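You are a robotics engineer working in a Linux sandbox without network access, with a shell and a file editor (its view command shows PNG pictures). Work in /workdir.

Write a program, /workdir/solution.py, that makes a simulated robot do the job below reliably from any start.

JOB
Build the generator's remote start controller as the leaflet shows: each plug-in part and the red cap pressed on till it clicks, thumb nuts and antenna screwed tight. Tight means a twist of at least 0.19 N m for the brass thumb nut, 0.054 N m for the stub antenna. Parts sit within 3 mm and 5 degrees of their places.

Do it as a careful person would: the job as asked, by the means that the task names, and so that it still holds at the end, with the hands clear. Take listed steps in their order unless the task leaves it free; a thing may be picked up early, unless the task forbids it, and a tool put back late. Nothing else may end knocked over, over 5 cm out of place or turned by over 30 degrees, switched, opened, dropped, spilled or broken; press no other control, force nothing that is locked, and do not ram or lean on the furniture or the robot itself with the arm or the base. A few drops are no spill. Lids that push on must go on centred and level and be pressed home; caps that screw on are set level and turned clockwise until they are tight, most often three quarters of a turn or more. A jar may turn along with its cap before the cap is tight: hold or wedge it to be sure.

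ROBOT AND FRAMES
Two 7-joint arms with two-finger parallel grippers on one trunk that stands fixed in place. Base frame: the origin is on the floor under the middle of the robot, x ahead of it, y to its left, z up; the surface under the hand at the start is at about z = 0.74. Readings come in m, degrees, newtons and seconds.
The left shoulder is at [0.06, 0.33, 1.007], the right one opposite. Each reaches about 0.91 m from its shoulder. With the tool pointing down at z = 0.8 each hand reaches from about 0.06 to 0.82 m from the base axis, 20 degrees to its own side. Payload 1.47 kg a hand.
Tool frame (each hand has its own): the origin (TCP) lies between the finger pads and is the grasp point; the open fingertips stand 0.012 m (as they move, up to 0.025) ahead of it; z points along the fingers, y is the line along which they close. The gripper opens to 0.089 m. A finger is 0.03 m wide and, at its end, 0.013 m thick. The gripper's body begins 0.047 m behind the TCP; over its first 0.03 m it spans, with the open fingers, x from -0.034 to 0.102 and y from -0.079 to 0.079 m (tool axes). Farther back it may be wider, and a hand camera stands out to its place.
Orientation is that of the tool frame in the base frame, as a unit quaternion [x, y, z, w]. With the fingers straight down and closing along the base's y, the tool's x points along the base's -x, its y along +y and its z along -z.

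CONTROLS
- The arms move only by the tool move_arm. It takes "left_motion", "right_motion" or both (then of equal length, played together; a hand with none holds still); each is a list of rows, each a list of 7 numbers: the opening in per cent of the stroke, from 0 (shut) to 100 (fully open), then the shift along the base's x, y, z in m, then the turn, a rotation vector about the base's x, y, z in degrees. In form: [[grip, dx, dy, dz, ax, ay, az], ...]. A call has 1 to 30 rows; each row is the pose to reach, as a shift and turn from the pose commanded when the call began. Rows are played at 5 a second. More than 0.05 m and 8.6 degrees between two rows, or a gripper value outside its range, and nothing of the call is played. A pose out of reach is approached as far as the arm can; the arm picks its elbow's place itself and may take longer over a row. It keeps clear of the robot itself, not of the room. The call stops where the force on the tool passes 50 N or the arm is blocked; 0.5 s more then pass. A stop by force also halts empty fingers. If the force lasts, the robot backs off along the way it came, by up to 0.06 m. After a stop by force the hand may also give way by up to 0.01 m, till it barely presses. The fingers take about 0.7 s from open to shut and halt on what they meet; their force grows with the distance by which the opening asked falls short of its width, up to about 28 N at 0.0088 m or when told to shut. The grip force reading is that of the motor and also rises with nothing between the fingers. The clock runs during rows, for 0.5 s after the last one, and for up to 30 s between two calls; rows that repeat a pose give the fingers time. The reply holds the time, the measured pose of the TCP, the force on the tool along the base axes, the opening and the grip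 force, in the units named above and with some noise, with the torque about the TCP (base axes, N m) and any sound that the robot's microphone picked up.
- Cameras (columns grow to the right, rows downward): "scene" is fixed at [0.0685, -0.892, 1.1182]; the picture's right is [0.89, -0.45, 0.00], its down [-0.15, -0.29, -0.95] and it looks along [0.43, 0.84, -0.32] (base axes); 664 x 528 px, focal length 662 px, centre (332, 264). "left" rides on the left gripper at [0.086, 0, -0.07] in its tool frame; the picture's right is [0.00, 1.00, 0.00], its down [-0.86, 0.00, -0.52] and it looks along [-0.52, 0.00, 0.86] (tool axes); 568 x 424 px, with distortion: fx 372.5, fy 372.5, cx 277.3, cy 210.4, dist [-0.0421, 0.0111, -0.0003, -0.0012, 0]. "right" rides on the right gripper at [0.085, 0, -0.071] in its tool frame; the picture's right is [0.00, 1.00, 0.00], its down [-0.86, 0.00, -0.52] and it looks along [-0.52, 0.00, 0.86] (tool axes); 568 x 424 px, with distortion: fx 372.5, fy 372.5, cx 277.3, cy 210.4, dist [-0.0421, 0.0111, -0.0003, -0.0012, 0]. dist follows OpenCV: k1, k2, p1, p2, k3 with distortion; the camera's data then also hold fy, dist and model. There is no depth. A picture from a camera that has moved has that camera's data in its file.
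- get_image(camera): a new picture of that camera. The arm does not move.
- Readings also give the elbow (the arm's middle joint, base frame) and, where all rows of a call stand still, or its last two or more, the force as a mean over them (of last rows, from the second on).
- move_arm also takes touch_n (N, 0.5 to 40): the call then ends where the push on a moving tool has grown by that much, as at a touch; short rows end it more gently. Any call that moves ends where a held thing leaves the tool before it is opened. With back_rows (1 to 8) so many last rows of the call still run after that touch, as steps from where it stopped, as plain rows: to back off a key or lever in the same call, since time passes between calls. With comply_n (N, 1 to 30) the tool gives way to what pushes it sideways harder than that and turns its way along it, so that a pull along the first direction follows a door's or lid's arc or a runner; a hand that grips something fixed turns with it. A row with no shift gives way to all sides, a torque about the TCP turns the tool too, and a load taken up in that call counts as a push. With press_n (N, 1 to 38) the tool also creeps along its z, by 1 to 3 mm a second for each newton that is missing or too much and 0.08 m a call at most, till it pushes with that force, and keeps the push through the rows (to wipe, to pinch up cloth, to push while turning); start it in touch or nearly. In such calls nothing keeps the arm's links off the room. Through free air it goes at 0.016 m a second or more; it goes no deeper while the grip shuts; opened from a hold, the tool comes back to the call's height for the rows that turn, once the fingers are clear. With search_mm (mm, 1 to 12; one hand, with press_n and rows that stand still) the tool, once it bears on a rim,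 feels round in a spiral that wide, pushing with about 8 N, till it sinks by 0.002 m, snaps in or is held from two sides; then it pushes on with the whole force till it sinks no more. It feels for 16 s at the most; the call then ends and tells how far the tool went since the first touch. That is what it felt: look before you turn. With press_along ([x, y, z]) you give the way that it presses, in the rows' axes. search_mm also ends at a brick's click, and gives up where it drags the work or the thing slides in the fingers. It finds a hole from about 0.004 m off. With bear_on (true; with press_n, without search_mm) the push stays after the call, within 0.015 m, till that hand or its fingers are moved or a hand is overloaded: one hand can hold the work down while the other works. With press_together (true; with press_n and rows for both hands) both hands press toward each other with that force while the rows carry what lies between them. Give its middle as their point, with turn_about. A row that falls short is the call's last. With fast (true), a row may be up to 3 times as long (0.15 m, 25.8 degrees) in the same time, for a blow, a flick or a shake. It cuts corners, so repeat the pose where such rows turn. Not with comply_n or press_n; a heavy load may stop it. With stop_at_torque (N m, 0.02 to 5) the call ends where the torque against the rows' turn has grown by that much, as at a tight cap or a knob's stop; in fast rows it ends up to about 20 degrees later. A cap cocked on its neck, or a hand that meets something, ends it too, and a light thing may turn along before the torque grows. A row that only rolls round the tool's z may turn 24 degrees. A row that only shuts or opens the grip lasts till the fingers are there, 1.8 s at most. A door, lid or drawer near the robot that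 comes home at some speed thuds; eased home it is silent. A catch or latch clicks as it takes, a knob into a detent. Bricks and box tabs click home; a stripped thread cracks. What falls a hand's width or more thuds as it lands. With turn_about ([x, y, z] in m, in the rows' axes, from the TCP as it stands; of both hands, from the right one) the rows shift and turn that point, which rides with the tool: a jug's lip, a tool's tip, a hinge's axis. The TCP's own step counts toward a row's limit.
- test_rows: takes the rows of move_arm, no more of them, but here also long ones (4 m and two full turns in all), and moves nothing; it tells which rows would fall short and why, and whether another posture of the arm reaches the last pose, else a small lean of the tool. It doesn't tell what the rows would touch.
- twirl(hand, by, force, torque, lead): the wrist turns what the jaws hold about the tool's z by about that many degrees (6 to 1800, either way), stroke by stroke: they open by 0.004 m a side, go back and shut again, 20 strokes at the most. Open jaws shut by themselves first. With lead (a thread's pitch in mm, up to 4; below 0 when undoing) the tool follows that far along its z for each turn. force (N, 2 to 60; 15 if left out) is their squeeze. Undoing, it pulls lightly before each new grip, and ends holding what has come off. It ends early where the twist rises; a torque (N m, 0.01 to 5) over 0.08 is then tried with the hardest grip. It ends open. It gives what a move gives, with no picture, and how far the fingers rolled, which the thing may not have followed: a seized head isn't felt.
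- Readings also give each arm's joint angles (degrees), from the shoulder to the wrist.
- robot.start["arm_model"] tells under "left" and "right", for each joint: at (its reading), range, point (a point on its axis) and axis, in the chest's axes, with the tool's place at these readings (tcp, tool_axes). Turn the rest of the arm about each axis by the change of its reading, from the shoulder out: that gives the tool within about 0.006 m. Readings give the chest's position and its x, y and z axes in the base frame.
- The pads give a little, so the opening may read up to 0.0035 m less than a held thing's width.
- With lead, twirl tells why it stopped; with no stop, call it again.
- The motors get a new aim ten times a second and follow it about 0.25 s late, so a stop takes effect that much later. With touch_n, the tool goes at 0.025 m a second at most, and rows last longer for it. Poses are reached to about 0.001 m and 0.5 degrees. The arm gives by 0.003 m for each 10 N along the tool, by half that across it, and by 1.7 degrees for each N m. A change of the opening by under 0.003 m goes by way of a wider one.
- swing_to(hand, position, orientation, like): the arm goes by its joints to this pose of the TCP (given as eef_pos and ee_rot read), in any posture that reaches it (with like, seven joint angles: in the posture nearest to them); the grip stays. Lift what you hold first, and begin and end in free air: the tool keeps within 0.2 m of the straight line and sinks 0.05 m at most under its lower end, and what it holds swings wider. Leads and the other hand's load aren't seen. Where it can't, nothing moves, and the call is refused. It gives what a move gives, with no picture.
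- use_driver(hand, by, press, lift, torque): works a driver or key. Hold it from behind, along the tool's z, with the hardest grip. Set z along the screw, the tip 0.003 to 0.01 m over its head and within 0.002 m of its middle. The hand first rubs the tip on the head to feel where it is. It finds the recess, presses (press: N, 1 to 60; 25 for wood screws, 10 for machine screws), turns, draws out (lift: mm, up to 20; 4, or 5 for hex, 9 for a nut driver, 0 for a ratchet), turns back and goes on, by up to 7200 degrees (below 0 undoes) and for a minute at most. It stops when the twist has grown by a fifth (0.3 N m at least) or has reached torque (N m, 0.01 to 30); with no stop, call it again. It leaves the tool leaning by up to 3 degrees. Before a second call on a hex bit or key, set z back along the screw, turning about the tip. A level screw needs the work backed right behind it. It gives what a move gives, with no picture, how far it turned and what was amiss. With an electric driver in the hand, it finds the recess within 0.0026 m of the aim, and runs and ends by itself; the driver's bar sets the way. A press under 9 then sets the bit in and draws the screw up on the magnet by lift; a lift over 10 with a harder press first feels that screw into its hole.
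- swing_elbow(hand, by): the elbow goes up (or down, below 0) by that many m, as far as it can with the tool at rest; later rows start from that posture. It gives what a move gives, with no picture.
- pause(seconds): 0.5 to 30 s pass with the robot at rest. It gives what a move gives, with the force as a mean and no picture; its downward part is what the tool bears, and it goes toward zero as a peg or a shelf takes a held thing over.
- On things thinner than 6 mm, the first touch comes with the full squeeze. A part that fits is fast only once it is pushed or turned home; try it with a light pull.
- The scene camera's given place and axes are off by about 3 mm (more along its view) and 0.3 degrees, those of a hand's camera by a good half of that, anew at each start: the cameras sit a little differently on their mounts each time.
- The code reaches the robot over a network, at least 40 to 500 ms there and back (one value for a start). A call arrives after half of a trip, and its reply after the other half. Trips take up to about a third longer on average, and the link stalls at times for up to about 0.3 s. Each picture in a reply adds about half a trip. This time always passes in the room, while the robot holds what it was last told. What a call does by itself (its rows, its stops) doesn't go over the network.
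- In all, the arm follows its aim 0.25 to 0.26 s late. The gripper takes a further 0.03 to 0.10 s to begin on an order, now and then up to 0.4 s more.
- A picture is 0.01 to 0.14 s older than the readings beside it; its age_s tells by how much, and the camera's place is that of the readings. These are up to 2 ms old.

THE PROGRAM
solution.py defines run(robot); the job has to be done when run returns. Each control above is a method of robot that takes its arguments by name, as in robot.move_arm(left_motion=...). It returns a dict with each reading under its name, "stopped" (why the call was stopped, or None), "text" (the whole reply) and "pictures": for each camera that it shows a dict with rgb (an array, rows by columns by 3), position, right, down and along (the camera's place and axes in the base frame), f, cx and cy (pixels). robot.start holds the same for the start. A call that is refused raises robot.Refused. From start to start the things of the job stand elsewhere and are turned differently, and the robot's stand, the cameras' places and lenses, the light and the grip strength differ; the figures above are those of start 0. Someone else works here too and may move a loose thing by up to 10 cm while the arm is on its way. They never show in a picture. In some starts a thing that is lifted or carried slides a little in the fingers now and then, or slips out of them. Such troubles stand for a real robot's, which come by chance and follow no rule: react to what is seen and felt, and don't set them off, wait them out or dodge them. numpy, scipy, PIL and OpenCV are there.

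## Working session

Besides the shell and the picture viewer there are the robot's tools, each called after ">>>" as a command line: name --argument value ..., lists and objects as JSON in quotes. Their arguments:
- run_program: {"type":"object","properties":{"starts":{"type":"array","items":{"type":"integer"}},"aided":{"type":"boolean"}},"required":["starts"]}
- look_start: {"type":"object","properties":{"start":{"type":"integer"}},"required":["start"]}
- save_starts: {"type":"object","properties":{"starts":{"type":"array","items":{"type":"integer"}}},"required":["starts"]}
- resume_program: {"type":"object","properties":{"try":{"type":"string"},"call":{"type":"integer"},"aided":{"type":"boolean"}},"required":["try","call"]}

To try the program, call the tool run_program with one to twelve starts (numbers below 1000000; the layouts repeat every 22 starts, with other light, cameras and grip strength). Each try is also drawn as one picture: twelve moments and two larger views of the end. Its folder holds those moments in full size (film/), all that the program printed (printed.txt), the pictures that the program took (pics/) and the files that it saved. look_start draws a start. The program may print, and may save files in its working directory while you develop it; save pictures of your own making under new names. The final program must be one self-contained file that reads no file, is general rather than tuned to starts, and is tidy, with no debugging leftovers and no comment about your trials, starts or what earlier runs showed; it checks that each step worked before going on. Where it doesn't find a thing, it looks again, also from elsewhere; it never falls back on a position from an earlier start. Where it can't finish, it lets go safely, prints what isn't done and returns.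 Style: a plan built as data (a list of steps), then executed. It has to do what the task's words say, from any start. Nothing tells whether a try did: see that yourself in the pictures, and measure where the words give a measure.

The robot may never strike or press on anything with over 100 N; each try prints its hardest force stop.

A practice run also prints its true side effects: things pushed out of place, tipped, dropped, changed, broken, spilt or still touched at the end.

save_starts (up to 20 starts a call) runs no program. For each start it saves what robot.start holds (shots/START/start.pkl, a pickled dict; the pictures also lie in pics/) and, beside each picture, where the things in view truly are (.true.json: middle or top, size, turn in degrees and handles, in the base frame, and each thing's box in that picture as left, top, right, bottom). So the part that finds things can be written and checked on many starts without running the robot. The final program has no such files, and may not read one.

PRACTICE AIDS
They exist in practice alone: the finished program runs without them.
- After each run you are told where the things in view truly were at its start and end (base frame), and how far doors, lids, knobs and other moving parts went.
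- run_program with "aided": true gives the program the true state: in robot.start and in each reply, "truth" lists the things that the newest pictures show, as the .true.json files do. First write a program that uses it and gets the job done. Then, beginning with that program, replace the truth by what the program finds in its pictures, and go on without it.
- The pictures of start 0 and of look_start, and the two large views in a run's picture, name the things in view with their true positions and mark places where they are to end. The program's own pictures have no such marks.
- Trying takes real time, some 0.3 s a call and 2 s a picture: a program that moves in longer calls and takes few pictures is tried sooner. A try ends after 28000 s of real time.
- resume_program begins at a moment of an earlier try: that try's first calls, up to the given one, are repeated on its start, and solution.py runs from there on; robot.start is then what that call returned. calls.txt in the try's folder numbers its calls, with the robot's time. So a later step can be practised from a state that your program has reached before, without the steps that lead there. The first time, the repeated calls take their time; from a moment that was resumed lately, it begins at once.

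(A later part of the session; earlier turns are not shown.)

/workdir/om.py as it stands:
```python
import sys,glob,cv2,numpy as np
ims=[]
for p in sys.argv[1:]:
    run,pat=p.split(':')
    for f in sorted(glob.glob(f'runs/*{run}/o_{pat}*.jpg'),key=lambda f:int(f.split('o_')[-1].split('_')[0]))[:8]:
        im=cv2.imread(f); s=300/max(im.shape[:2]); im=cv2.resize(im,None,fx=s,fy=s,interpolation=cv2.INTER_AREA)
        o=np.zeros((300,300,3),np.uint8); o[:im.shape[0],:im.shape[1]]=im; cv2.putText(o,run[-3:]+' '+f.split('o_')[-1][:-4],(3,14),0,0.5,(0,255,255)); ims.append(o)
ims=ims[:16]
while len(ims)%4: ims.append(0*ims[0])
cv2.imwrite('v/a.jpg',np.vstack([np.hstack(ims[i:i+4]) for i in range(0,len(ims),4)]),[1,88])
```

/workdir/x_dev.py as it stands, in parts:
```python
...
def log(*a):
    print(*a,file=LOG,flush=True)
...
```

>>> run_program --starts '[138,139,140,141,142,2211]' --aided true

```text
start 138: the program ran to its end; ended at 2746 s after 1055 calls; force stops 0; side effects: none; picture: runs/022_start138/film.png
truly, at the start (base frame, m): circuit board middle [0.52, 0.254, 0.755], turned -80.0 degrees; clear cover middle [0.777, -0.093, 0.785], turned -91.0 degrees; cube relay middle [0.642, -0.12, 0.772], turned -15.0 degrees; cube relay middle [0.42, -0.349, 0.76], turned -70.0 degrees; cube relay middle [0.697, -0.395, 0.76], turned -150.0 degrees; cube relay middle [0.667, -0.202, 0.751], turned -90.0 degrees; yellow blade fuse middle [0.819, -0.421, 0.744], turned 51.0 degrees; green blade fuse middle [0.827, -0.308, 0.744], turned -89.0 degrees; red blade fuse middle [0.704, -0.287, 0.744], turned -67.0 degrees; blue blade fuse middle [0.408, -0.223, 0.744], turned -29.0 degrees; green terminal block middle [0.587, -0.573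, 0.753], turned 53.0 degrees; orange terminal block middle [0.424, -0.279, 0.753], turned -115.0 degrees; blue wireless module middle [0.603, -0.299, 0.752], turned 0.0 degrees; red timer module middle [0.752, -0.453, 0.75], turned -16.0 degrees; stub antenna middle [0.725, 0.275, 0.8], turned -90.0 degrees; red mushroom cap middle [0.656, 0.173, 0.77], turned 33.0 degrees
truly, at the end (base frame, m): circuit board middle [0.545, -0.099, 0.783], turned -90.0 degrees; clear cover middle [0.546, -0.099, 0.803], turned -90.0 degrees; cube relay middle [0.592, -0.121, 0.798], turned -90.0 degrees; cube relay middle [0.592, -0.034, 0.798], turned -90.0 degrees; cube relay middle [0.591, -0.08, 0.799], turned -90.0 degrees; cube relay middle [0.591, -0.162, 0.799], turned 90.0 degrees; yellow blade fuse middle [0.819, -0.421, 0.744], turned 51.0 degrees; green blade fuse middle [0.546, -0.066, 0.79], turned -90.0 degrees; red blade fuse middle [0.704, -0.287, 0.744], turned -67.0 degrees; blue blade fuse middle [0.546, -0.157, 0.79], turned 90.0 degrees; green terminal block middle [0.498, -0.033, 0.79], turned -90.0 degrees; orange terminal block middle [0.497, -0.075, 0.79], turned -91.0 degrees; blue wireless module middle [0.497, -0.121, 0.789], turned -90.0 degrees; red timer module middle [0.498, -0.165, 0.788], turned -90.0 degrees; stub antenna middle [0.725, 0.275, 0.8], turned -90.0 degrees; red mushroom cap middle [0.656, 0.173, 0.77], turned 33.0 degrees
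yellow blade fuse: there is no clear way
yellow blade fuse: there is no clear way
yellow blade fuse: there is no clear way
yellow blade fuse: there is no clear way
yellow blade fuse: there is no clear way
green blade fuse: the fingers did not close on the green blade fuse as they should
red blade fuse: there is no clear way
red blade fuse: there is no clear way
red blade fuse: there is no clear way
red blade fuse: there is no clear way
red blade fuse: there is no clear way
brass thumb nut: the brass thumb nut did not get tight
brass thumb nut: the brass thumb nut did not get tight
brass thumb nut: the brass thumb nut did not get tight
brass thumb nut: the brass thumb nut did not get tight
brass thumb nut: the brass thumb nut did not get tight
brass thumb nut: the brass thumb nut did not come free
brass thumb nut: the brass thumb nut did not come free
brass thumb nut: the brass thumb nut did not come free
brass thumb nut: the brass thumb nut did not come free
brass thumb nut: the brass thumb nut did not come free
GAVE UP [3, 5, 16, 17]

start 139: the program ran to its end; ended at 3516 s after 1279 calls; force stops 1, the hardest at 50 N; side effects: none; picture: runs/022_start139/film.png
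truly, at the start (base frame, m): circuit board middle [0.511, 0.319, 0.755], turned -89.0 degrees; clear cover middle [0.765, 0.0, 0.785], turned -90.0 degrees; cube relay middle [0.643, -0.111, 0.772], turned -47.0 degrees; cube relay middle [0.571, -0.16, 0.772], turned 71.0 degrees; cube relay middle [0.635, -0.2, 0.751], turned 150.0 degrees; cube relay middle [0.669, -0.472, 0.76], turned 51.0 degrees; yellow blade fuse middle [0.429, -0.398, 0.744], turned -108.0 degrees; green blade fuse middle [0.414, -0.196, 0.744], turned 67.0 degrees; red blade fuse middle [0.586, -0.502, 0.744], turned -4.0 degrees; blue blade fuse middle [0.734, -0.264, 0.744], turned 98.0 degrees; green terminal block middle [0.719, -0.199, 0.753], turned 89.0 degrees; orange terminal block middle [0.497, -0.191, 0.747], turned -176.0 degrees; blue wireless module middle [0.73, -0.354, 0.75], turned 129.0 degrees; red timer module middle [0.533, -0.488, 0.75], turned -121.0 degrees; stub antenna middle [0.718, 0.35, 0.8], turned -95.0 degrees; red mushroom cap middle [0.763, 0.352, 0.755], turned -9.0 degrees
truly, at the end (base frame, m): circuit board middle [0.546, -0.001, 0.783], turned -90.0 degrees; clear cover middle [0.545, -0.001, 0.803], turned -90.0 degrees; cube relay middle [0.591, 0.022, 0.798], turned 90.0 degrees; cube relay middle [0.592, 0.065, 0.797], turned -90.0 degrees; cube relay middle [0.592, -0.065, 0.798], turned 90.0 degrees; cube relay middle [0.592, -0.022, 0.798], turned -90.0 degrees; yellow blade fuse middle [0.546, 0.057, 0.79], turned 90.0 degrees; green blade fuse middle [0.546, 0.032, 0.79], turned 90.0 degrees; red blade fuse middle [0.545, -0.034, 0.791], turned -90.0 degrees; blue blade fuse middle [0.546, -0.059, 0.79], turned 90.0 degrees; green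 terminal block middle [0.498, 0.065, 0.79], turned -90.0 degrees; orange terminal block middle [0.498, 0.023, 0.79], turned -90.0 degrees; blue wireless module middle [0.498, -0.021, 0.789], turned -90.0 degrees; red timer module middle [0.498, -0.067, 0.788], turned -90.0 degrees; stub antenna middle [0.596, -0.08, 0.874], turned -132.0 degrees; red mushroom cap middle [0.5, 0.074, 0.845], turned -75.0 degrees
yellow blade fuse: the fingers did not close on the yellow blade fuse as they should
yellow blade fuse: the fingers did not close on the yellow blade fuse as they should
red blade fuse: the red blade fuse is not where it was
brass thumb nut: the brass thumb nut is not where it was
brass thumb nut: the brass thumb nut is not where it was
brass thumb nut: there is no clear way
brass thumb nut: there is no clear way
brass thumb nut: there is no clear way
red mushroom cap: the red mushroom cap is not where it was
GAVE UP [17]

start 140: the program ran to its end; ended at 4457 s after 1897 calls; force stops 0; side effects: sc knob is still touched; picture: runs/022_start140/film.png
truly, at the start (base frame, m): circuit board middle [0.456, 0.31, 0.755], turned -96.0 degrees; clear cover middle [0.707, -0.043, 0.785], turned -94.0 degrees; cube relay middle [0.6, -0.506, 0.76], turned -28.0 degrees; cube relay middle [0.415, -0.204, 0.772], turned -148.0 degrees; cube relay middle [0.534, -0.552, 0.76], turned 141.0 degrees; cube relay middle [0.462, -0.178, 0.772], turned 85.0 degrees; yellow blade fuse middle [0.7, -0.253, 0.744], turned 145.0 degrees; green blade fuse middle [0.366, -0.266, 0.744], turned -82.0 degrees; red blade fuse middle [0.756, -0.351, 0.744], turned 58.0 degrees; blue blade fuse middle [0.672, -0.427, 0.744], turned -83.0 degrees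; green terminal block middle [0.383, -0.317, 0.753], turned 17.0 degrees; orange terminal block middle [0.66, -0.363, 0.753], turned 122.0 degrees; blue wireless module middle [0.48, -0.24, 0.754], turned 92.0 degrees; red timer module middle [0.478, -0.529, 0.75], turned 63.0 degrees; stub antenna middle [0.705, 0.361, 0.8], turned -87.0 degrees; red mushroom cap middle [0.541, 0.105, 0.764], turned -179.0 degrees
truly, at the end (base frame, m): circuit board middle [0.496, -0.051, 0.783], turned -90.0 degrees; clear cover middle [0.495, -0.051, 0.803], turned -90.0 degrees; cube relay middle [0.541, -0.072, 0.798], turned -90.0 degrees; cube relay middle [0.541, 0.015, 0.798], turned 90.0 degrees; cube relay middle [0.542, -0.117, 0.798], turned 90.0 degrees; cube relay middle [0.542, -0.028, 0.797], turned -90.0 degrees; yellow blade fuse middle [0.497, 0.007, 0.79], turned 90.0 degrees; green blade fuse middle [0.495, -0.018, 0.791], turned 90.0 degrees; red blade fuse middle [0.496, -0.084, 0.79], turned 90.0 degrees; blue blade fuse middle [0.496, -0.109, 0.79], turned 90.0 degrees; green terminal block middle [0.448, 0.015, 0.79], turned -90.0 degrees; orange terminal block middle [0.448, -0.027, 0.79], turned -91.0 degrees; blue wireless module middle [0.448, -0.072, 0.789], turned -90.0 degrees; red timer module middle [0.448, -0.117, 0.789], turned -90.0 degrees; stub antenna middle [0.705, 0.361, 0.8], turned -87.0 degrees; red mushroom cap middle [0.304, 0.448, 1.061], turned 3.0 degrees
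brass thumb nut: the brass thumb nut is not where it was
brass thumb nut: the brass thumb nut did not get tight
cube relay: the cube relay did not click
cube relay: the cube relay did not click
cube relay: the cube relay did not click
cube relay: the cube relay did not click
cube relay: the cube relay did not click
cube relay: there is no clear way
clear cover: the clear cover is not where it was
clear cover: the clear cover did not find its seat
clear cover: the clear cover is not where it was
brass thumb nut: the brass thumb nut did not get tight
brass thumb nut: the brass thumb nut did not get tight
brass thumb nut: the brass thumb nut did not get tight
brass thumb nut: there is no clear way
brass thumb nut: there is no clear way
brass thumb nut: there is no clear way
brass thumb nut: there is no clear way
brass thumb nut: there is no clear way
red mushroom cap: the red mushroom cap is not where it was
red mushroom cap: no red mushroom cap was found
red mushroom cap: no red mushroom cap was found
red mushroom cap: no red mushroom cap was found
red mushroom cap: no red mushroom cap was found
stub antenna: the fingers met something on their way down to the stub antenna
stub antenna: the fingers met something on their way down to the stub antenna
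stub antenna: the fingers met something on their way down to the stub antenna
stub antenna: the stub antenna is not where it was
stub antenna: the fingers met something on their way down to the stub antenna
GAVE UP [12, 17, 18, 19]

start 141: the program ran to its end; ended at 2723 s after 1182 calls; force stops 0; side effects: none; picture: runs/022_start141/film.png
truly, at the start (base frame, m): circuit board middle [0.454, 0.269, 0.755], turned 82.0 degrees; clear cover middle [0.735, -0.075, 0.785], turned -90.0 degrees; cube relay middle [0.363, -0.415, 0.76], turned -176.0 degrees; cube relay middle [0.463, -0.227, 0.772], turned 136.0 degrees; cube relay middle [0.499, -0.582, 0.754], turned -2.0 degrees; cube relay middle [0.705, -0.388, 0.751], turned 11.0 degrees; yellow blade fuse middle [0.624, -0.273, 0.744], turned -77.0 degrees; green blade fuse middle [0.464, -0.295, 0.744], turned -88.0 degrees; red blade fuse middle [0.656, -0.297, 0.744], turned -133.0 degrees; blue blade fuse middle [0.775, -0.274, 0.744], turned -154.0 degrees; green terminal block middle [0.646, -0.427, 0.747], turned -77.0 degrees; orange terminal block middle [0.431, -0.3, 0.753], turned 89.0 degrees; blue wireless module middle [0.649, -0.481, 0.75], turned 67.0 degrees; red timer module middle [0.554, -0.574, 0.75], turned -176.0 degrees; stub antenna middle [0.675, 0.275, 0.8], turned -90.0 degrees; red mushroom cap middle [0.69, 0.142, 0.77], turned -144.0 degrees
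truly, at the end (base frame, m): circuit board middle [0.496, -0.101, 0.783], turned -90.0 degrees; clear cover middle [0.495, -0.1, 0.803], turned -90.0 degrees; cube relay middle [0.541, -0.079, 0.798], turned 90.0 degrees; cube relay middle [0.541, -0.035, 0.798], turned -90.0 degrees; cube relay middle [0.542, -0.169, 0.798], turned -90.0 degrees; cube relay middle [0.541, -0.123, 0.798], turned -90.0 degrees; yellow blade fuse middle [0.495, -0.043, 0.79], turned 90.0 degrees; green blade fuse middle [0.496, -0.068, 0.79], turned -90.0 degrees; red blade fuse middle [0.496, -0.134, 0.791], turned 90.0 degrees; blue blade fuse middle [0.496, -0.159, 0.79], turned 90.0 degrees; green terminal block middle [0.447, -0.035, 0.79], turned -90.0 degrees; orange terminal block middle [0.448, -0.077, 0.79], turned -90.0 degrees; blue wireless module middle [0.448, -0.122, 0.789], turned -90.0 degrees; red timer module middle [0.448, -0.167, 0.789], turned -90.0 degrees; stub antenna middle [0.675, 0.275, 0.8], turned -90.0 degrees; red mushroom cap middle [0.45, -0.025, 0.845], turned 165.0 degrees
green blade fuse: the fingers met something on their way down to the green blade fuse
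brass thumb nut: the brass thumb nut did not get tight
brass thumb nut: the brass thumb nut did not get tight
brass thumb nut: the brass thumb nut did not get tight
brass thumb nut: the brass thumb nut did not get tight
brass thumb nut: the brass thumb nut did not get tight
brass thumb nut: the brass thumb nut did not come free
brass thumb nut: the brass thumb nut did not come free
brass thumb nut: the brass thumb nut did not come free
brass thumb nut: the brass thumb nut did not come free
brass thumb nut: the brass thumb nut did not come free
stub antenna: the stub antenna cannot be gripped where it lies
stub antenna: the stub antenna cannot be gripped where it lies
stub antenna: the stub antenna cannot be gripped where it lies
stub antenna: the stub antenna cannot be gripped where it lies
stub antenna: the stub antenna cannot be gripped where it lies
GAVE UP [16, 17, 19]

start 142: the program ran to its end; ended at 2459 s after 993 calls; force stops 0; side effects: none; picture: runs/022_start142/film.png
truly, at the start (base frame, m): circuit board middle [0.458, 0.347, 0.755], turned -93.0 degrees; clear cover middle [0.719, 0.025, 0.785], turned -96.0 degrees; cube relay middle [0.694, -0.259, 0.76], turned 33.0 degrees; cube relay middle [0.673, -0.322, 0.76], turned -162.0 degrees; cube relay middle [0.616, -0.159, 0.751], turned -91.0 degrees; cube relay middle [0.538, -0.492, 0.76], turned 72.0 degrees; yellow blade fuse middle [0.397, -0.199, 0.744], turned -84.0 degrees; green blade fuse middle [0.675, -0.488, 0.744], turned 137.0 degrees; red blade fuse middle [0.378, -0.262, 0.744], turned -175.0 degrees; blue blade fuse middle [0.567, -0.181, 0.753], turned 89.0 degrees; green terminal block middle [0.43, -0.489, 0.753], turned -138.0 degrees;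 orange terminal block middle [0.732, -0.217, 0.753], turned -174.0 degrees; blue wireless module middle [0.642, -0.254, 0.755], turned -159.0 degrees; red timer module middle [0.379, -0.123, 0.75], turned -87.0 degrees; red mushroom cap middle [0.497, 0.056, 0.772], turned -47.0 degrees; brass thumb nut middle [0.68, 0.366, 0.765], turned 44.0 degrees
truly, at the end (base frame, m): circuit board middle [0.496, 0.0, 0.783], turned -90.0 degrees; clear cover middle [0.495, 0.0, 0.803], turned -90.0 degrees; cube relay middle [0.543, 0.067, 0.798], turned -90.0 degrees; cube relay middle [0.541, 0.022, 0.798], turned 90.0 degrees; cube relay middle [0.541, -0.066, 0.798], turned -90.0 degrees; cube relay middle [0.541, -0.022, 0.798], turned 90.0 degrees; yellow blade fuse middle [0.496, 0.058, 0.79], turned 90.0 degrees; green blade fuse middle [0.496, 0.033, 0.79], turned 90.0 degrees; red blade fuse middle [0.378, -0.262, 0.744], turned -175.0 degrees; blue blade fuse middle [0.567, -0.181, 0.753], turned 89.0 degrees; green terminal block middle [0.448, 0.067, 0.79], turned -90.0 degrees; orange terminal block middle [0.448, 0.025, 0.79], turned -91.0 degrees; blue wireless module middle [0.447, -0.021, 0.788], turned -90.0 degrees; red timer module middle [0.447, -0.066, 0.788], turned -90.0 degrees; stub antenna middle [0.545, -0.08, 0.874], turned 75.0 degrees; red mushroom cap middle [0.449, 0.075, 0.845], turned 98.0 degrees
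red blade fuse: the left arm did not get where it was sent
red blade fuse: the left arm did not get where it was sent
red blade fuse: the left arm did not get where it was sent
red blade fuse: the left arm did not get where it was sent
red blade fuse: the left arm did not get where it was sent
blue blade fuse: there is no clear way
blue blade fuse: there is no clear way
blue blade fuse: there is no clear way
blue blade fuse: there is no clear way
blue blade fuse: there is no clear way
brass thumb nut: there is no clear way
brass thumb nut: there is no clear way
brass thumb nut: there is no clear way
brass thumb nut: there is no clear way
brass thumb nut: there is no clear way
GAVE UP [5, 6, 17]

start 2211: the program ran to its end; ended at 2390 s after 872 calls; force stops 0; side effects: none; picture: runs/022_start2211/film.png
truly, at the start (base frame, m): circuit board middle [0.49, 0.305, 0.755], turned -83.0 degrees; clear cover middle [0.764, -0.003, 0.785], turned -93.0 degrees; cube relay middle [0.636, -0.247, 0.773], turned -180.0 degrees; cube relay middle [0.756, -0.244, 0.76], turned 70.0 degrees; cube relay middle [0.737, -0.304, 0.76], turned -46.0 degrees; cube relay middle [0.48, -0.128, 0.772], turned -102.0 degrees; yellow blade fuse middle [0.424, -0.205, 0.744], turned 108.0 degrees; green blade fuse middle [0.563, -0.186, 0.749], turned 91.0 degrees; red blade fuse middle [0.771, -0.423, 0.744], turned -176.0 degrees; blue blade fuse middle [0.457, -0.468, 0.744], turned -89.0 degrees; green terminal block middle [0.432, -0.485, 0.753], turned -128.0 degrees; orange terminal block middle [0.577, -0.149, 0.765], turned 23.0 degrees; blue wireless module middle [0.429, -0.046, 0.755], turned 2.0 degrees; red timer module middle [0.597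, -0.45, 0.754], turned 95.0 degrees; stub antenna middle [0.723, 0.383, 0.8], turned -77.0 degrees; red mushroom cap middle [0.767, 0.24, 0.77], turned -115.0 degrees
truly, at the end (base frame, m): circuit board middle [0.49, 0.305, 0.755], turned -83.0 degrees; clear cover middle [0.546, 0.001, 0.803], turned -90.0 degrees; cube relay middle [0.636, -0.247, 0.773], turned -180.0 degrees; cube relay middle [0.756, -0.244, 0.76], turned 70.0 degrees; cube relay middle [0.737, -0.304, 0.76], turned -46.0 degrees; cube relay middle [0.522, -0.395, 0.78], turned 180.0 degrees; yellow blade fuse middle [0.424, -0.205, 0.744], turned 108.0 degrees; green blade fuse middle [0.679, -0.52, 0.744], turned 179.0 degrees; red blade fuse middle [0.771, -0.423, 0.744], turned -176.0 degrees; blue blade fuse middle [0.457, -0.468, 0.744], turned -89.0 degrees; green terminal block middle [0.432, -0.485, 0.753], turned -128.0 degrees; orange terminal block middle [0.52, -0.52, 0.753], turned 0.0 degrees; blue wireless module middle [0.64, 0.524, 0.75], turned 60.0 degrees; red timer module middle [0.597, -0.45, 0.754], turned 95.0 degrees; stub antenna middle [0.596, -0.08, 0.874], turned -10.0 degrees; red mushroom cap middle [0.501, 0.076, 0.845], turned 23.0 degrees
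brass thumb nut: the brass thumb nut did not get tight
brass thumb nut: the brass thumb nut did not get tight
brass thumb nut: the brass thumb nut did not get tight
brass thumb nut: the brass thumb nut did not get tight
brass thumb nut: the brass thumb nut did not get tight
stub antenna: the stub antenna is not where it was
stub antenna: the stub antenna did not get tight
stub antenna: the fingers met something on their way down to the stub antenna
stub antenna: the stub antenna did not get tight
stub antenna: the stub antenna did not get tight
GAVE UP [17, 19]
```

```bash
cd /workdir; sort -k2 -n mem.txt | tail -1; cat > st.sh <<'E'
#!/bin/bash
# st.sh RUN STEP [width]: short log of a step
awk -v k=$2 '/^=== STEP/{on=($3==k)} on' runs/$1/log.txt | grep -vE "^[0-9]+ pic" | sed -E "s/'stop_at_torque'/sat/; s/; the commanded pose is now the measured one//; s/'press_along': \[0, 0, -1\], //; s/move_ /mv /; s/'//g; s/, / /g; s/stopped in row ([0-9]+) \((left|right) hand\)/STOP\1/; s/the (left|right) tool went since the first touch/went/; s/it sank and bears again or is held from two sides/sank/; s/-?0\.0 /0 /g; s/the torque grew by the amount asked/TORQ/; s/fingers rolled/rolled/; s/stopped: the twist at the wrist rose to the torque asked for/ROSE/; s/brass thumb //; s/\.[0-9]\b//g" | cut -c1-${3:-170}
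E
chmod +x st.sh; sed -i 's/; s\/\\.\[0-9\]\\b\/\/g"/"/' st.sh; ./st.sh 022_start141 16 | awk 'NR>12' | head -62
```

```text
17:18 2672
869 mv l 1995.4 {n: 1 to: [42 0.8 0.2 -0.5 0.3 0.1 0.0]} p [764.9 291.7 783.0] F [0.6 -0.4 0.0] T [0.04 -0.02 -0.02] g 37.0 0.0
870 mv l 1996.1 {n: 1 to: [42 -0.2 -0.2 0.3 -0.4 0.2 0.0]} p [764.5 291.5 783.0] F [0.7 0.3 -0.1] T [0.02 -0.02 0.02] g 37.0 0.0
871 mv l 1997.3 {touch_n: 5 n: 3 to: [42 0.2 0 -14.3 0 -0.3 -0.0]} p [764.5 292.8 769.5] F [0.3 -0.6 0.0] T [0 0.05 0.0] g 37.0 0.1
872 mv l 1998.3 {n: 1 to: [0 0 0 0 0 0 0.0]} p [764.5 292.9 769.7] F [0.2 -0.3 0.9] T [0 0 0.03] g 25.1 27.2
873 mv l 2000.7 {touch_n: 15 n: 2 to: [0 0 0 45.0 0 0 0.0]} p [763.6 292.7 813.2] F [-0.3 -0.5 -0.4] T [0.03 0.02 0.02] g 25.1 27.7
874 swing l 2004.7  p [495.0 46.3 832.3] F [0 -0.1 -1.2] T [-0.02 -0.01 -0.04] g 25.1 27.7
875 mv l 2005.7 {n: 2 to: [0 -0.2 0.4 -12.1 0 0.2 0.3]} p [494.3 47.5 820.9] F [0 0.2 -0.5] T [0.01 -0.01 0.05] g 25.1 27.7
HOLD [-3.4 -0.1 0.4 1.2 3.0 1.0] 503 1.9 0.53 
877 mv l 2007.5 {n: 1 to: [0 -0.6 3.4 -9.4 -2.9 -1.2 0.8]} p [494.4 50.5 810.7] F [0.2 0.3 -0.6] T [-0.01 0.02 -0.01] g 25.1 27.9
878 mv l 2008.2 {n: 1 to: [0 0 0.8 0.7 0 -0.2 -0.2]} p [494.0 51.0 812.0] F [0 -0.6 -0.5] T [0.03 0.02 -0.01] g 25.1 27.9
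879 mv l 2009.0 {n: 1 to: [0 0.4 0.3 -0.6 0.1 -0.1 0.2]} p [494.9 52.1 810.7] F [0.4 0.6 -0.7] T [0 0.02 0.01] g 25.1 28.3
880 mv l 2010.5 {touch_n: 3.5 n: 8 to: [0 -0.5 -0.8 -22.3 0 0 0.1]} p [494.6 51.1 805.4] F [0.2 0.8 0.0] T [0 -0.02 -0.02] g 25.1 28.1 STOP4: TOUCH; 
HEIGHT 14.0 off [ 0.2 -0.2]
881 mv l 2027.7 {press_n: 8 search_mm: 4 n: 2 to: [0 0 0 0 0 0 0.0]} p [492.2 46.7 805.6] F [0.9 -1.1 6.6] T [0.06 -0.04 -0.02] g 24.9 28.0 went: [-0.0025 -0.0044 0.0002]
HEIGHT 14.2 off [-1.9 -4.6]
882 mv l 2028.9 {n: 3 to: [0 0 0 45.0 0 0 0.0]} p [489.6 49.5 844.9] F [0.2 0.5 -1.4] T [-0.03 0.01 -0.01] g 24.9 28.0
883 swing l 2029.8  p [494.7 50.5 833.1] F [-0.9 1.3 -0.7] T [0.02 0 -0.03] g 24.9 28.6
884 mv l 2030.8 {n: 2 to: [0 -0.3 0.8 -12.7 -0.2 0.1 0.0]} p [493.3 52.0 820.2] F [-0.5 0.3 -0.2] T [0 0.02 0.0] g 24.9 27.9
HOLD [-1.4 0 0.7 -1.0 -12.5 -0.1] 525 1.4 0.62 
886 mv l 2032.9 {n: 3 to: [0 0.7 -4.9 1.3 12.7 1.1 0.1]} p [494.7 48.1 821.4] F [-0.1 -0.2 0.0] T [0.02 0 0.02] g 24.9 28.3
HOLD [0.1 0 0 0.1 0.5 0.0] 525 2.5 0.56 
888 mv l 2034.6 {n: 1 to: [0 -0.4 -0.7 -8.8 -0.5 0 0.0]} p [494.1 46.8 812.6] F [0.1 -1.0 -0.9] T [0.01 -0.01 0.02] g 24.9 27.7
889 mv l 2035.4 {n: 1 to: [0 0.7 0.8 -0.1 0 -0.3 -0.0]} p [494.6 47.5 812.0] F [-0.3 -0.5 -0.2] T [-0.01 0 0.03] g 24.9 28.4
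890 mv l 2036.3 {n: 1 to: [0 0.2 0.1 0.5 -0.2 0.5 0.0]} p [495.2 47.8 812.3] F [0.5 -1.3 -0.5] T [-0.01 0.01 -0.01] g 24.9 27.8
891 mv l 2037.9 {touch_n: 3.5 n: 8 to: [0 -0.4 -0.2 -22.8 0.3 0.2 0.1]} p [495.1 46.5 805.1] F [-0.2 -0.1 0.1] T [0 -0.01 0.01] g 24.9 28.3 STOP5: TOUCH; 
HEIGHT 12.6 off [ 0.1 -1.1]
892 mv l 2044.3 {press_n: 8 search_mm: 4 n: 2 to: [0 0 0 0 0 0 0.0]} p [494.7 43.6 796.8] F [0.6 0.1 1.1] T [0.01 0 -0.06] g 24.9 28.0 went: [-0.0006 -0.0026 -0.0082] STO
HEIGHT 4.3 off [-0. -4.]
RELEASE nut [494.78 43.97 765.76 0.15 -0.1 -89.67]
893 mv l 2045.3 {n: 1 to: [34 0 0 0 0 0 0.0]} p [494.6 43.6 796.7] F [0.6 0.4 0.2] T [0 -0.01 0.0] g 29.9 0.0
894 mv l 2046.6 {n: 3 to: [34 0 0 45.0 0 0 0.0]} p [495.8 43.7 840.8] F [0.7 -0.6 -0.1] T [0 0.01 0.0] g 29.9 0.1
RISE 10.5 1 525 1.7 0.51 
ROLL 115 46
896 mv l 2048.2 {n: 1 to: [34 0 0 0 0 0 0.0]} p [495.6 43.6 840.5] F [0.5 0.4 -0.6] T [0 -0.01 -0.03] g 29.9 0.1
897 mv l 2049.1 {n: 1 to: [34 0 0 30 0 0 0.0]} p [494.4 44.0 870.4] F [0.1 0.7 -0.7] T [0.04 0 0.0] g 29.9 0.0
898 swing l 2050.2  p [495.3 47.5 867.6] F [0.5 0.2 0.4] T [-0.02 0 -0.03] g 29.9 0.0
899 mv l 2051.2 {n: 1 to: [34 -0.5 0.4 -31.2 -0.1 -0.2 0.0]} p [494.4 49.5 836.1] F [-0.5 -0.1 -0.1] T [-0.02 0.01 0.02] g 29.9 0.1
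900 mv l 2052.3 {n: 2 to: [34 0.4 -1.6 -20.8 0.2 0.3 0.0]} p [494.2 47.5 814.4] F [0.1 -0.2 0.8] T [-0.02 -0.03 -0.01] g 29.9 0.1
901 mv l 2053.2 {n: 1 to: [34 0.6 0.4 0.9 -0.1 0.1 0.0]} p [495.3 47.1 815.4] F [0.1 0.1 -0.2] T [-0.01 -0.01 -0.03] g 29.9 0.0
902 mv l 2054.0 {n: 1 to: [34 -0.5 0.8 -0.1 -0.1 0.1 -0.1]} p [494.8 48.2 815.4] F [-0.4 0.5 0.2] T [-0.01 -0.03 0.03] g 29.9 0.0
903 mv l 2055.6 {touch_n: 5 n: 5 to: [34 0 -0.3 -24.0 0.3 -0.2 -0.1]} p [494.7 47.9 791.1] F [0.4 0.4 0.4] T [-0.02 0.02 -0.02] g 29.9 0.0
904 mv l 2056.3 {n: 1 to: [33 0 0 0 0 0 0.0]} p [494.9 48.0 791.4] F [0.3 -0.1 0.2] T [-0.02 -0.02 -0.02] g 29.9 0.2
905 mv l 2057.1 {n: 1 to: [33 -0.1 -0.1 0 -0.2 0 -0.1]} p [494.9 48.0 791.4] F [-0.7 -0.1 -0.9] T [0 0.01 0.0] g 29.9 0.0
906 twirl l 2063.2 {by: 42 force: 15 torque: 0.27} p [495.0 46.9 791.6] F [0.5 -0.4 -0.2] T [0.01 0 0.02] g 37.7 0.1 rolled: 42.0 strokes: 1
TWIST False
907 mv l 2065.2 {n: 6 to: [33 0.3 0.9 -0.2 -0.2 0 42.1]} p [495.4 47.4 791.4] F [-0.9 0.1 -0.1] T [0.01 -0.02 -0.02] g 29.5 0.1
908 mv l 2074.1 {sat: 0.1 n: 28 to: [33 0 0 0 0 0 0.0]} p [495.1 47.5 791.5] F [-0.8 -0.2 -0.5] T [-0.04 -0.02 0.0] g 28.8 0.1
909 mv l 2074.9 {n: 1 to: [33 0.2 0.3 -0.1 0.4 -0.1 -0.2]} p [495.2 47.5 791.3] F [0 0.2 0.1] T [0.01 0.02 -0.01] g 28.8 0.1
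910 mv l 2083.7 {sat: 0.1 n: 28 to: [33 0 0 0 0 0 0.0]} p [495.2 47.8 791.1] F [-0.8 0.6 -0.6] T [-0.03 0.01 0.02] g 28.8 0.0
911 mv l 2084.5 {n: 1 to: [33 0.1 0 0.3 -0.1 -0.1 0.1]} p [495.2 47.9 791.0] F [0.4 -0.1 0.2] T [-0.01 0.01 0.02] g 28.8 0.0
912 mv l 2094.0 {sat: 0.1 n: 28 to: [33 0 0 0 0 0 0.0]} p [495.0 48.5 791.1] F [-0.2 -0.3 0.4] T [0 -0.04 0.02] g 28.8 0.2
913 mv l 2094.8 {n: 1 to: [33 0.3 -0.7 0.3 -0.4 0.2 0.0]} p [495.7 47.5 791.3] F [-0.2 0.6 -0.2] T [-0.09 -0.03 0.0] g 28.8 0.0
914 mv l 2103.9 {sat: 0.1 n: 28 to: [33 0 0 0 0 0 0.0]} p [495.8 47.9 791.7] F [-0.4 0.7 0.2] T [0.04 0.02 0.0] g 28.8 0.0
915 mv l 2104.9 {n: 1 to: [33 -0.5 -0.1 -0.3 0.2 -0.3 -0.1]} p [495.0 46.7 792.3] F [0.2 -0.7 0.1] T [-0.03 -0.02 0.0] g 28.8 0.1
916 mv l 2114.2 {sat: 0.1 n: 28 to: [33 0 0 0 0 0 0.0]} p [495.4 47.4 792.6] F [0.4 -0.2 0.3] T [-0.03 -0.03 0.01] g 29.3 0.0
917 mv l 2115.0 {n: 1 to: [33 -0.1 0.4 -1.2 0.1 0.2 0.1]} p [494.7 48.0 790.9] F [-0.8 0.2 0.3] T [0 0.03 -0.02] g 29.3 0.1
918 mv l 2124.3 {sat: 0.1 n: 28 to: [33 0 0 0 0 0 0.0]} p [495.0 47.9 790.7] F [-0.3 -0.3 -0.5] T [-0.04 0.02 0.01] g 29.3 0.1
919 mv l 2125.1 {n: 1 to: [33 0.3 -0.1 0.7 0 0.2 0.1]} p [494.3 46.9 790.5] F [0.4 -0.3 0.9] T [0.03 0.01 -0.02] g 29.3 0.0
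920 mv l 2134.1 {sat: 0.1 n: 28 to: [33 0 0 0 0 0 0.0]} p [495.2 46.5 790.8] F [-0.2 0 1.4] T [0 0.01 -0.03] g 29.5 0.1
921 mv l 2134.8 {n: 1 to: [33 0.1 1.3 0.6 -0.2 0 -0.1]} p [495.5 48.3 792.1] F [0.2 -0.5 0.2] T [0.01 0.03 0.0] g 29.5 0.0
922 mv l 2144.0 {sat: 0.1 n: 28 to: [33 0 0 0 0 0 0.0]} p [495.1 49.3 791.2] F [0.6 0.7 0.6] T [-0.02 0.01 0.0] g 29.5 0.0
923 mv l 2144.7 {n: 1 to: [33 0.2 -1.5 0.2 0.1 -0.2 0.0]} p [495.6 47.7 791.7] F [0.4 -0.4 0.4] T [0.02 0 -0.02] g 29.5 0.1
```

```bash
cd /workdir; for r in 138 139 140 141 142 2211; do echo == $r; for k in 1 2 16 17; do echo " -- $k"; ./st.sh 022_start$r $k 400 | grep -E "^(HOLD|HEIGHT|RISE|RECOVER|TWIST True)" | sed -E 's/ yaw.*//; s/RECOVER the nut/R/; s/RECOVER there is no clear way/NCW/; s/TRUTH d \[-?[0-9]{2,3}\..*//; s/^HOLD \[(\S+) \S+ (\S+) \S+ (\S+) \S+\] \S+ \S+ (\S+)/H(\1 \2 \3 s\4)/; s/^RISE (\S+) .*/r\1/; s/HEIGHT /h/; s/ off /o/; s/TRUTH d//' | uniq | head -12 | tr '\n' ' ' | cut -c1-420; echo; done; done | grep -v '^$' | sed -z 's/ -- \([0-9]*\)\n/ \1: /g'
```

```text
== 138
 1: H(-0.4 0 -6.9 s0.5)  [-0.2 0.9 -0.7] tilt 7/5 H(0 0 0 s0.52)  [0.1 1.1 -0.6] tilt 1/3 h13.6o[-0.6  0.4] h5.9o[1.7 1. ] r6.0 TWIST True r0.5 
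 2: H(-0.6 -0.2 -1.9 s0.53)  [0.6 -172.6 28.1] tilt 2/0 h6.3o[-0.2  0. ] r7.5 TWIST True r1.0 
 16: H(-2.2 0.7 2.9 s0.4)  H(-1.2 0.9 -1.2 s0.6)  h14.3o[-0.2 -0.3] h5.9o[ 1.  -1.3] r10 TWIST True r4.0 R did not get tight r4.0 TWIST True r4.0 R did not get tight 
 17: R did not come free RECOVER None 
== 139
 1: H(-0.3 2.0 3.0 s0.39)  H(0 0 -0.3 s0.39)  h5.3o[1.1 0.8] r8.0 TWIST True r0.5 
 2: H(0 0 0 s0.55)  [-1.6 0.2 0.1] tilt 1/1 H(0.1 0 -0.3 s0.45)  [-0.9 1.0 -0.4] tilt 0/0 h13.8o[-0.3  0.8] h5.4o[0.8 0.4] r8.0 TWIST True r1.5 
 16: H(0.3 0.6 2.6 s0.55)  h14.8o[-0. -1.] h6.9o[ 2.4 -0.1] r9.0 TWIST True r2.5 
 17: R is not where it was H(0.2 0.2 0.8 s0.39)  R is not where it was H(-1.9 2.4 -2.5 s0.68)  H(0 0 -0.7 s0.55)  [-1.7 -63.2 19.6] tilt 1/0 h6.6o[0.5 1.5] r6.5 NCW rNone r7.5 NCW rNone 
== 140
 1: R is not where it was H(0 0 -1.2 s0.51)  h15.1o[-0.2 -0.5] h7.2o[-0.6  0.1] r7.0 TWIST True r0.5 
 2: H(-0.1 0 -0.4 s0.49)  h6.4o[0.7 0.8] r8.0 R did not get tight r1.5 TWIST True r1.5 
 16: H(0.2 0.1 0 s0.59)  h15.2o[0.6 0. ] h7.0o[-0.2 -1.3] r8.5 R did not get tight r2.0 R did not get tight r1.5 R did not get tight r2.0 TWIST True r1.0 
 17: H(0.5 0.2 -2.1 s0.45)  H(-0.1 -0.1 -0.4 s0.49)  h14.2o[1.  0.8] h7.0o[1.  1.6] r9.0 NCW rNone r8.0 NCW rNone r8.5 NCW 
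== 141
 1: H(0.1 0.1 2.4 s0.44)  h6.8o[-0.   0.5] r7.0 TWIST True r2.0 
 2: H(-2.1 0 -1.0 s0.38)  h14.0o[-0.2 -0.2] h5.8o[-0.3  2. ] r7.5 TWIST True r1.5 
 16: H(-3.4 0.4 3.0 s0.53)  h14.0o[ 0.2 -0.2] h14.2o[-1.9 -4.6] H(-1.4 0.7 -12.5 s0.62)  H(0.1 0 0.5 s0.56)  h12.6o[ 0.1 -1.1] h4.3o[-0. -4.] r10.5 TWIST True r3.5 R did not get tight r4.0 
 17: R did not come free RECOVER None 
== 142
 1: H(-2.6 2.7 2.3 s0.52)  H(0 0.1 0.2 s0.55)  h11.7o[-0.3  0.3] h3.2o[ 0.8 -3. ] r7.5 TWIST True r1.5 
 2: H(-0.6 -0.2 -0.4 s0.49)  h13.7o[1.8 1.2] h5.3o[1.2 0.6] r7.5 TWIST True r0.5 
 16: H(0.4 0.2 0.4 s0.5)  [-0.5 61.7 19.0] tilt 1/0 h14.8o[-0.3  0.4] h6.6o[ 1.  -0.8] r9.0 TWIST True r2.5 
 17: H(-0.1 0 -0.8 s0.46)  [-0.5 -0.2 0.3] tilt 1/4 h14.1o[0.9 0.1] h6.6o[0.7 0.3] r8.5 NCW rNone r7.0 NCW rNone r8.0 NCW rNone 
== 2211
 1:  2:  16: H(-2.8 1.0 3.9 s0.55)  h14.2o[0.5 0. ] h5.7o[-1.5 -2.4] r9.5 TWIST True rNone 
 17: H(0.1 0.1 0 s0.43)  h7.4o[-0.4  1.4] r8.5 R did not get tight r3.5 R did not get tight r2.5 R did not get tight r2.5 TWIST True r3.0 R did not get tight 
```

```bash
cd /workdir; ls runs/022_start141 | grep -E "o_(8[6-9]|9)" | tr '\n' ' '; python3 om.py '022_start141:86*' '022_start141:87*' '022_start141:88*' '022_start141:89*' '022_start141:9[0-9]*rise'
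```

```text
o_864_insp0.jpg o_864_insp1.jpg o_876_hold.jpg o_885_hold.jpg o_887_hold.jpg o_895_rise.jpg o_963_rise.jpg o_965_rise.jpg o_988_rise.jpg o_990_rise.jpg 
```

View /workdir/v/a.jpg

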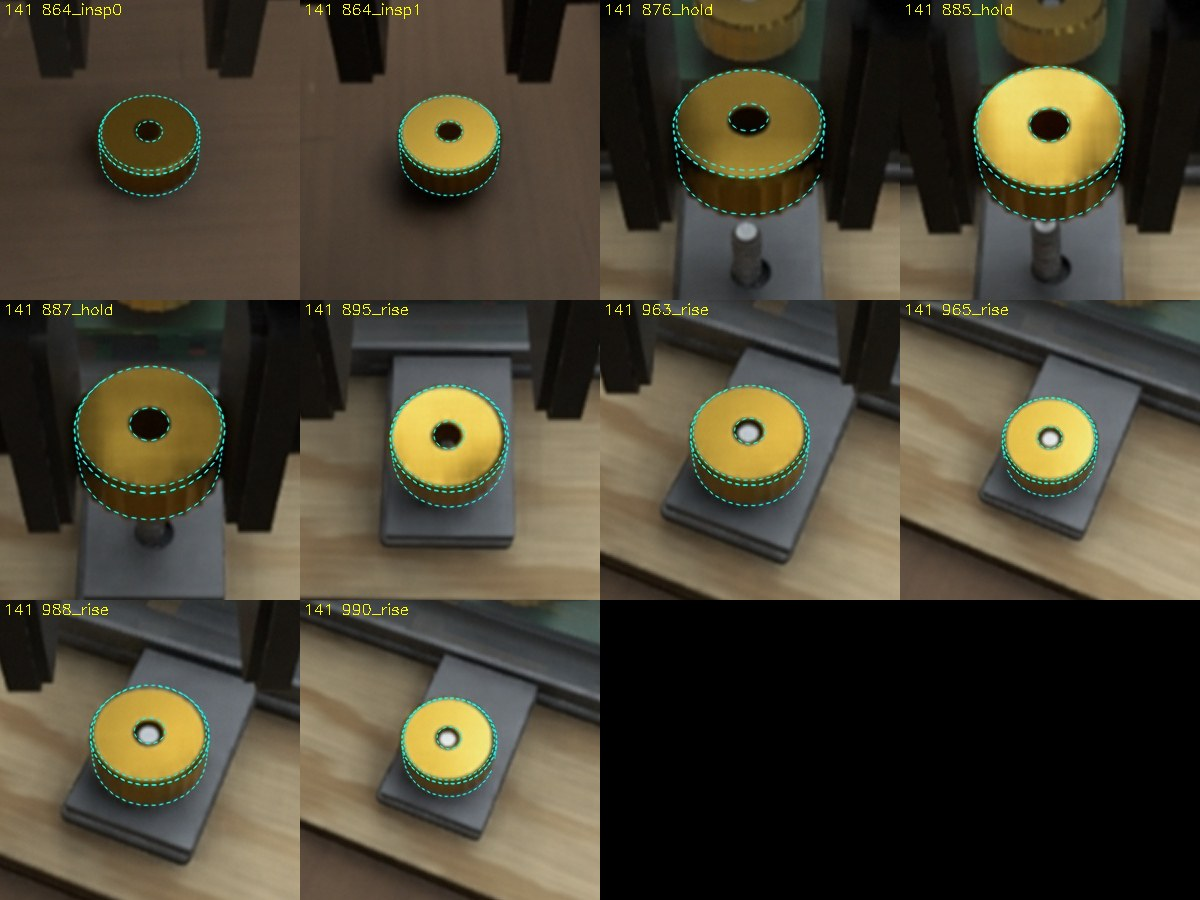

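```bash
cd /workdir; ls; wc -l src/*; cat mk.sh; cat st.sh; cat lg.sh
```

```text
__pycache__
ba.py
cal.pkl
colours.pkl
crop.py
crops.py
dat.py
dev.py
dims0.pkl
dims1.pkl
fake.py
fix.pkl
fix2.pkl
fix3.pkl
insp.py
insp_res.pkl
lg.sh
mem.txt
mk.sh
mont.py
old
om.py
parts.pkl
pics
runs
shots
solution.py
src
st.sh
start0
states
t1.py
t10.py
t11.py
t12.py
t13.py
t14.py
t15.py
t16.py
t2.py
t3.py
t4.py
t5.py
t6.py
t7.py
t8.py
t9.py
t_kin.py
v
x_all.py
x_cal.py
x_common.py
x_data.py
x_dev.py
x_geo.py
x_geo2.py
x_survey.py
x_survey2.py
x_t1.py
x_t2.py
x_t3.py
x_t4.py
x_t5.py
   105 src/a_geom.py
   199 src/b_shape.py
   154 src/c_models.py
   209 src/d_view.py
    65 src/e_kinds.py
    76 src/f_terrain.py
    65 src/g_kin.py
   129 src/h_arm.py
   362 src/i_search.py
   217 src/j_grips.py
    98 src/k_station.py
   193 src/l_eyes.py
   130 src/m_hands.py
   300 src/n_job.py
  2302 total
#!/bin/bash
cd /workdir
( echo "import os; os.environ['OMP_NUM_THREADS']=os.environ['OPENBLAS_NUM_THREADS']='1'"; cat src/[a-y]_*.py x_dev.py "$@" ) > solution.py
python3 -m py_compile solution.py && wc -l solution.py
#!/bin/bash
# st.sh RUN STEP [width]: short log of a step
awk -v k=$2 '/^=== STEP/{on=($3==k)} on' runs/$1/log.txt | grep -vE "^[0-9]+ pic" | sed -E "s/'stop_at_torque'/sat/; s/; the commanded pose is now the measured one//; s/'press_along': \[0, 0, -1\], //; s/move_ /mv /; s/'//g; s/, / /g; s/stopped in row ([0-9]+) \((left|right) hand\)/STOP\1/; s/the (left|right) tool went since the first touch/went/; s/it sank and bears again or is held from two sides/sank/; s/-?0\.0 /0 /g; s/the torque grew by the amount asked/TORQ/; s/fingers rolled/rolled/; s/stopped: the twist at the wrist rose to the torque asked for/ROSE/; s/brass thumb //" | cut -c1-${3:-170}
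#!/bin/bash
# lg.sh RUN FROM TO : short log lines
awk -v a=$2 -v b=$3 '$1 ~ /^[0-9]+$/ {n=$1} n>=a && n<=b' runs/$1/log.txt | grep -vE "^[0-9]+ pic" | sed -E "s/'stop_at_torque'/sat/; s/; the commanded pose is now the measured one//; s/'press_along': \[0, 0, -1\], //; s/move_ /mv /; s/'//g; s/, / /g; s/stopped in row ([0-9]+) \((left|right) hand\)/STOP\1/; s/the (left|right) tool went since the first touch/went/; s/it sank and bears again or is held from two sides/sank/; s/-?0\.0 /0 /g" | cut -c1-${4:-215}
```

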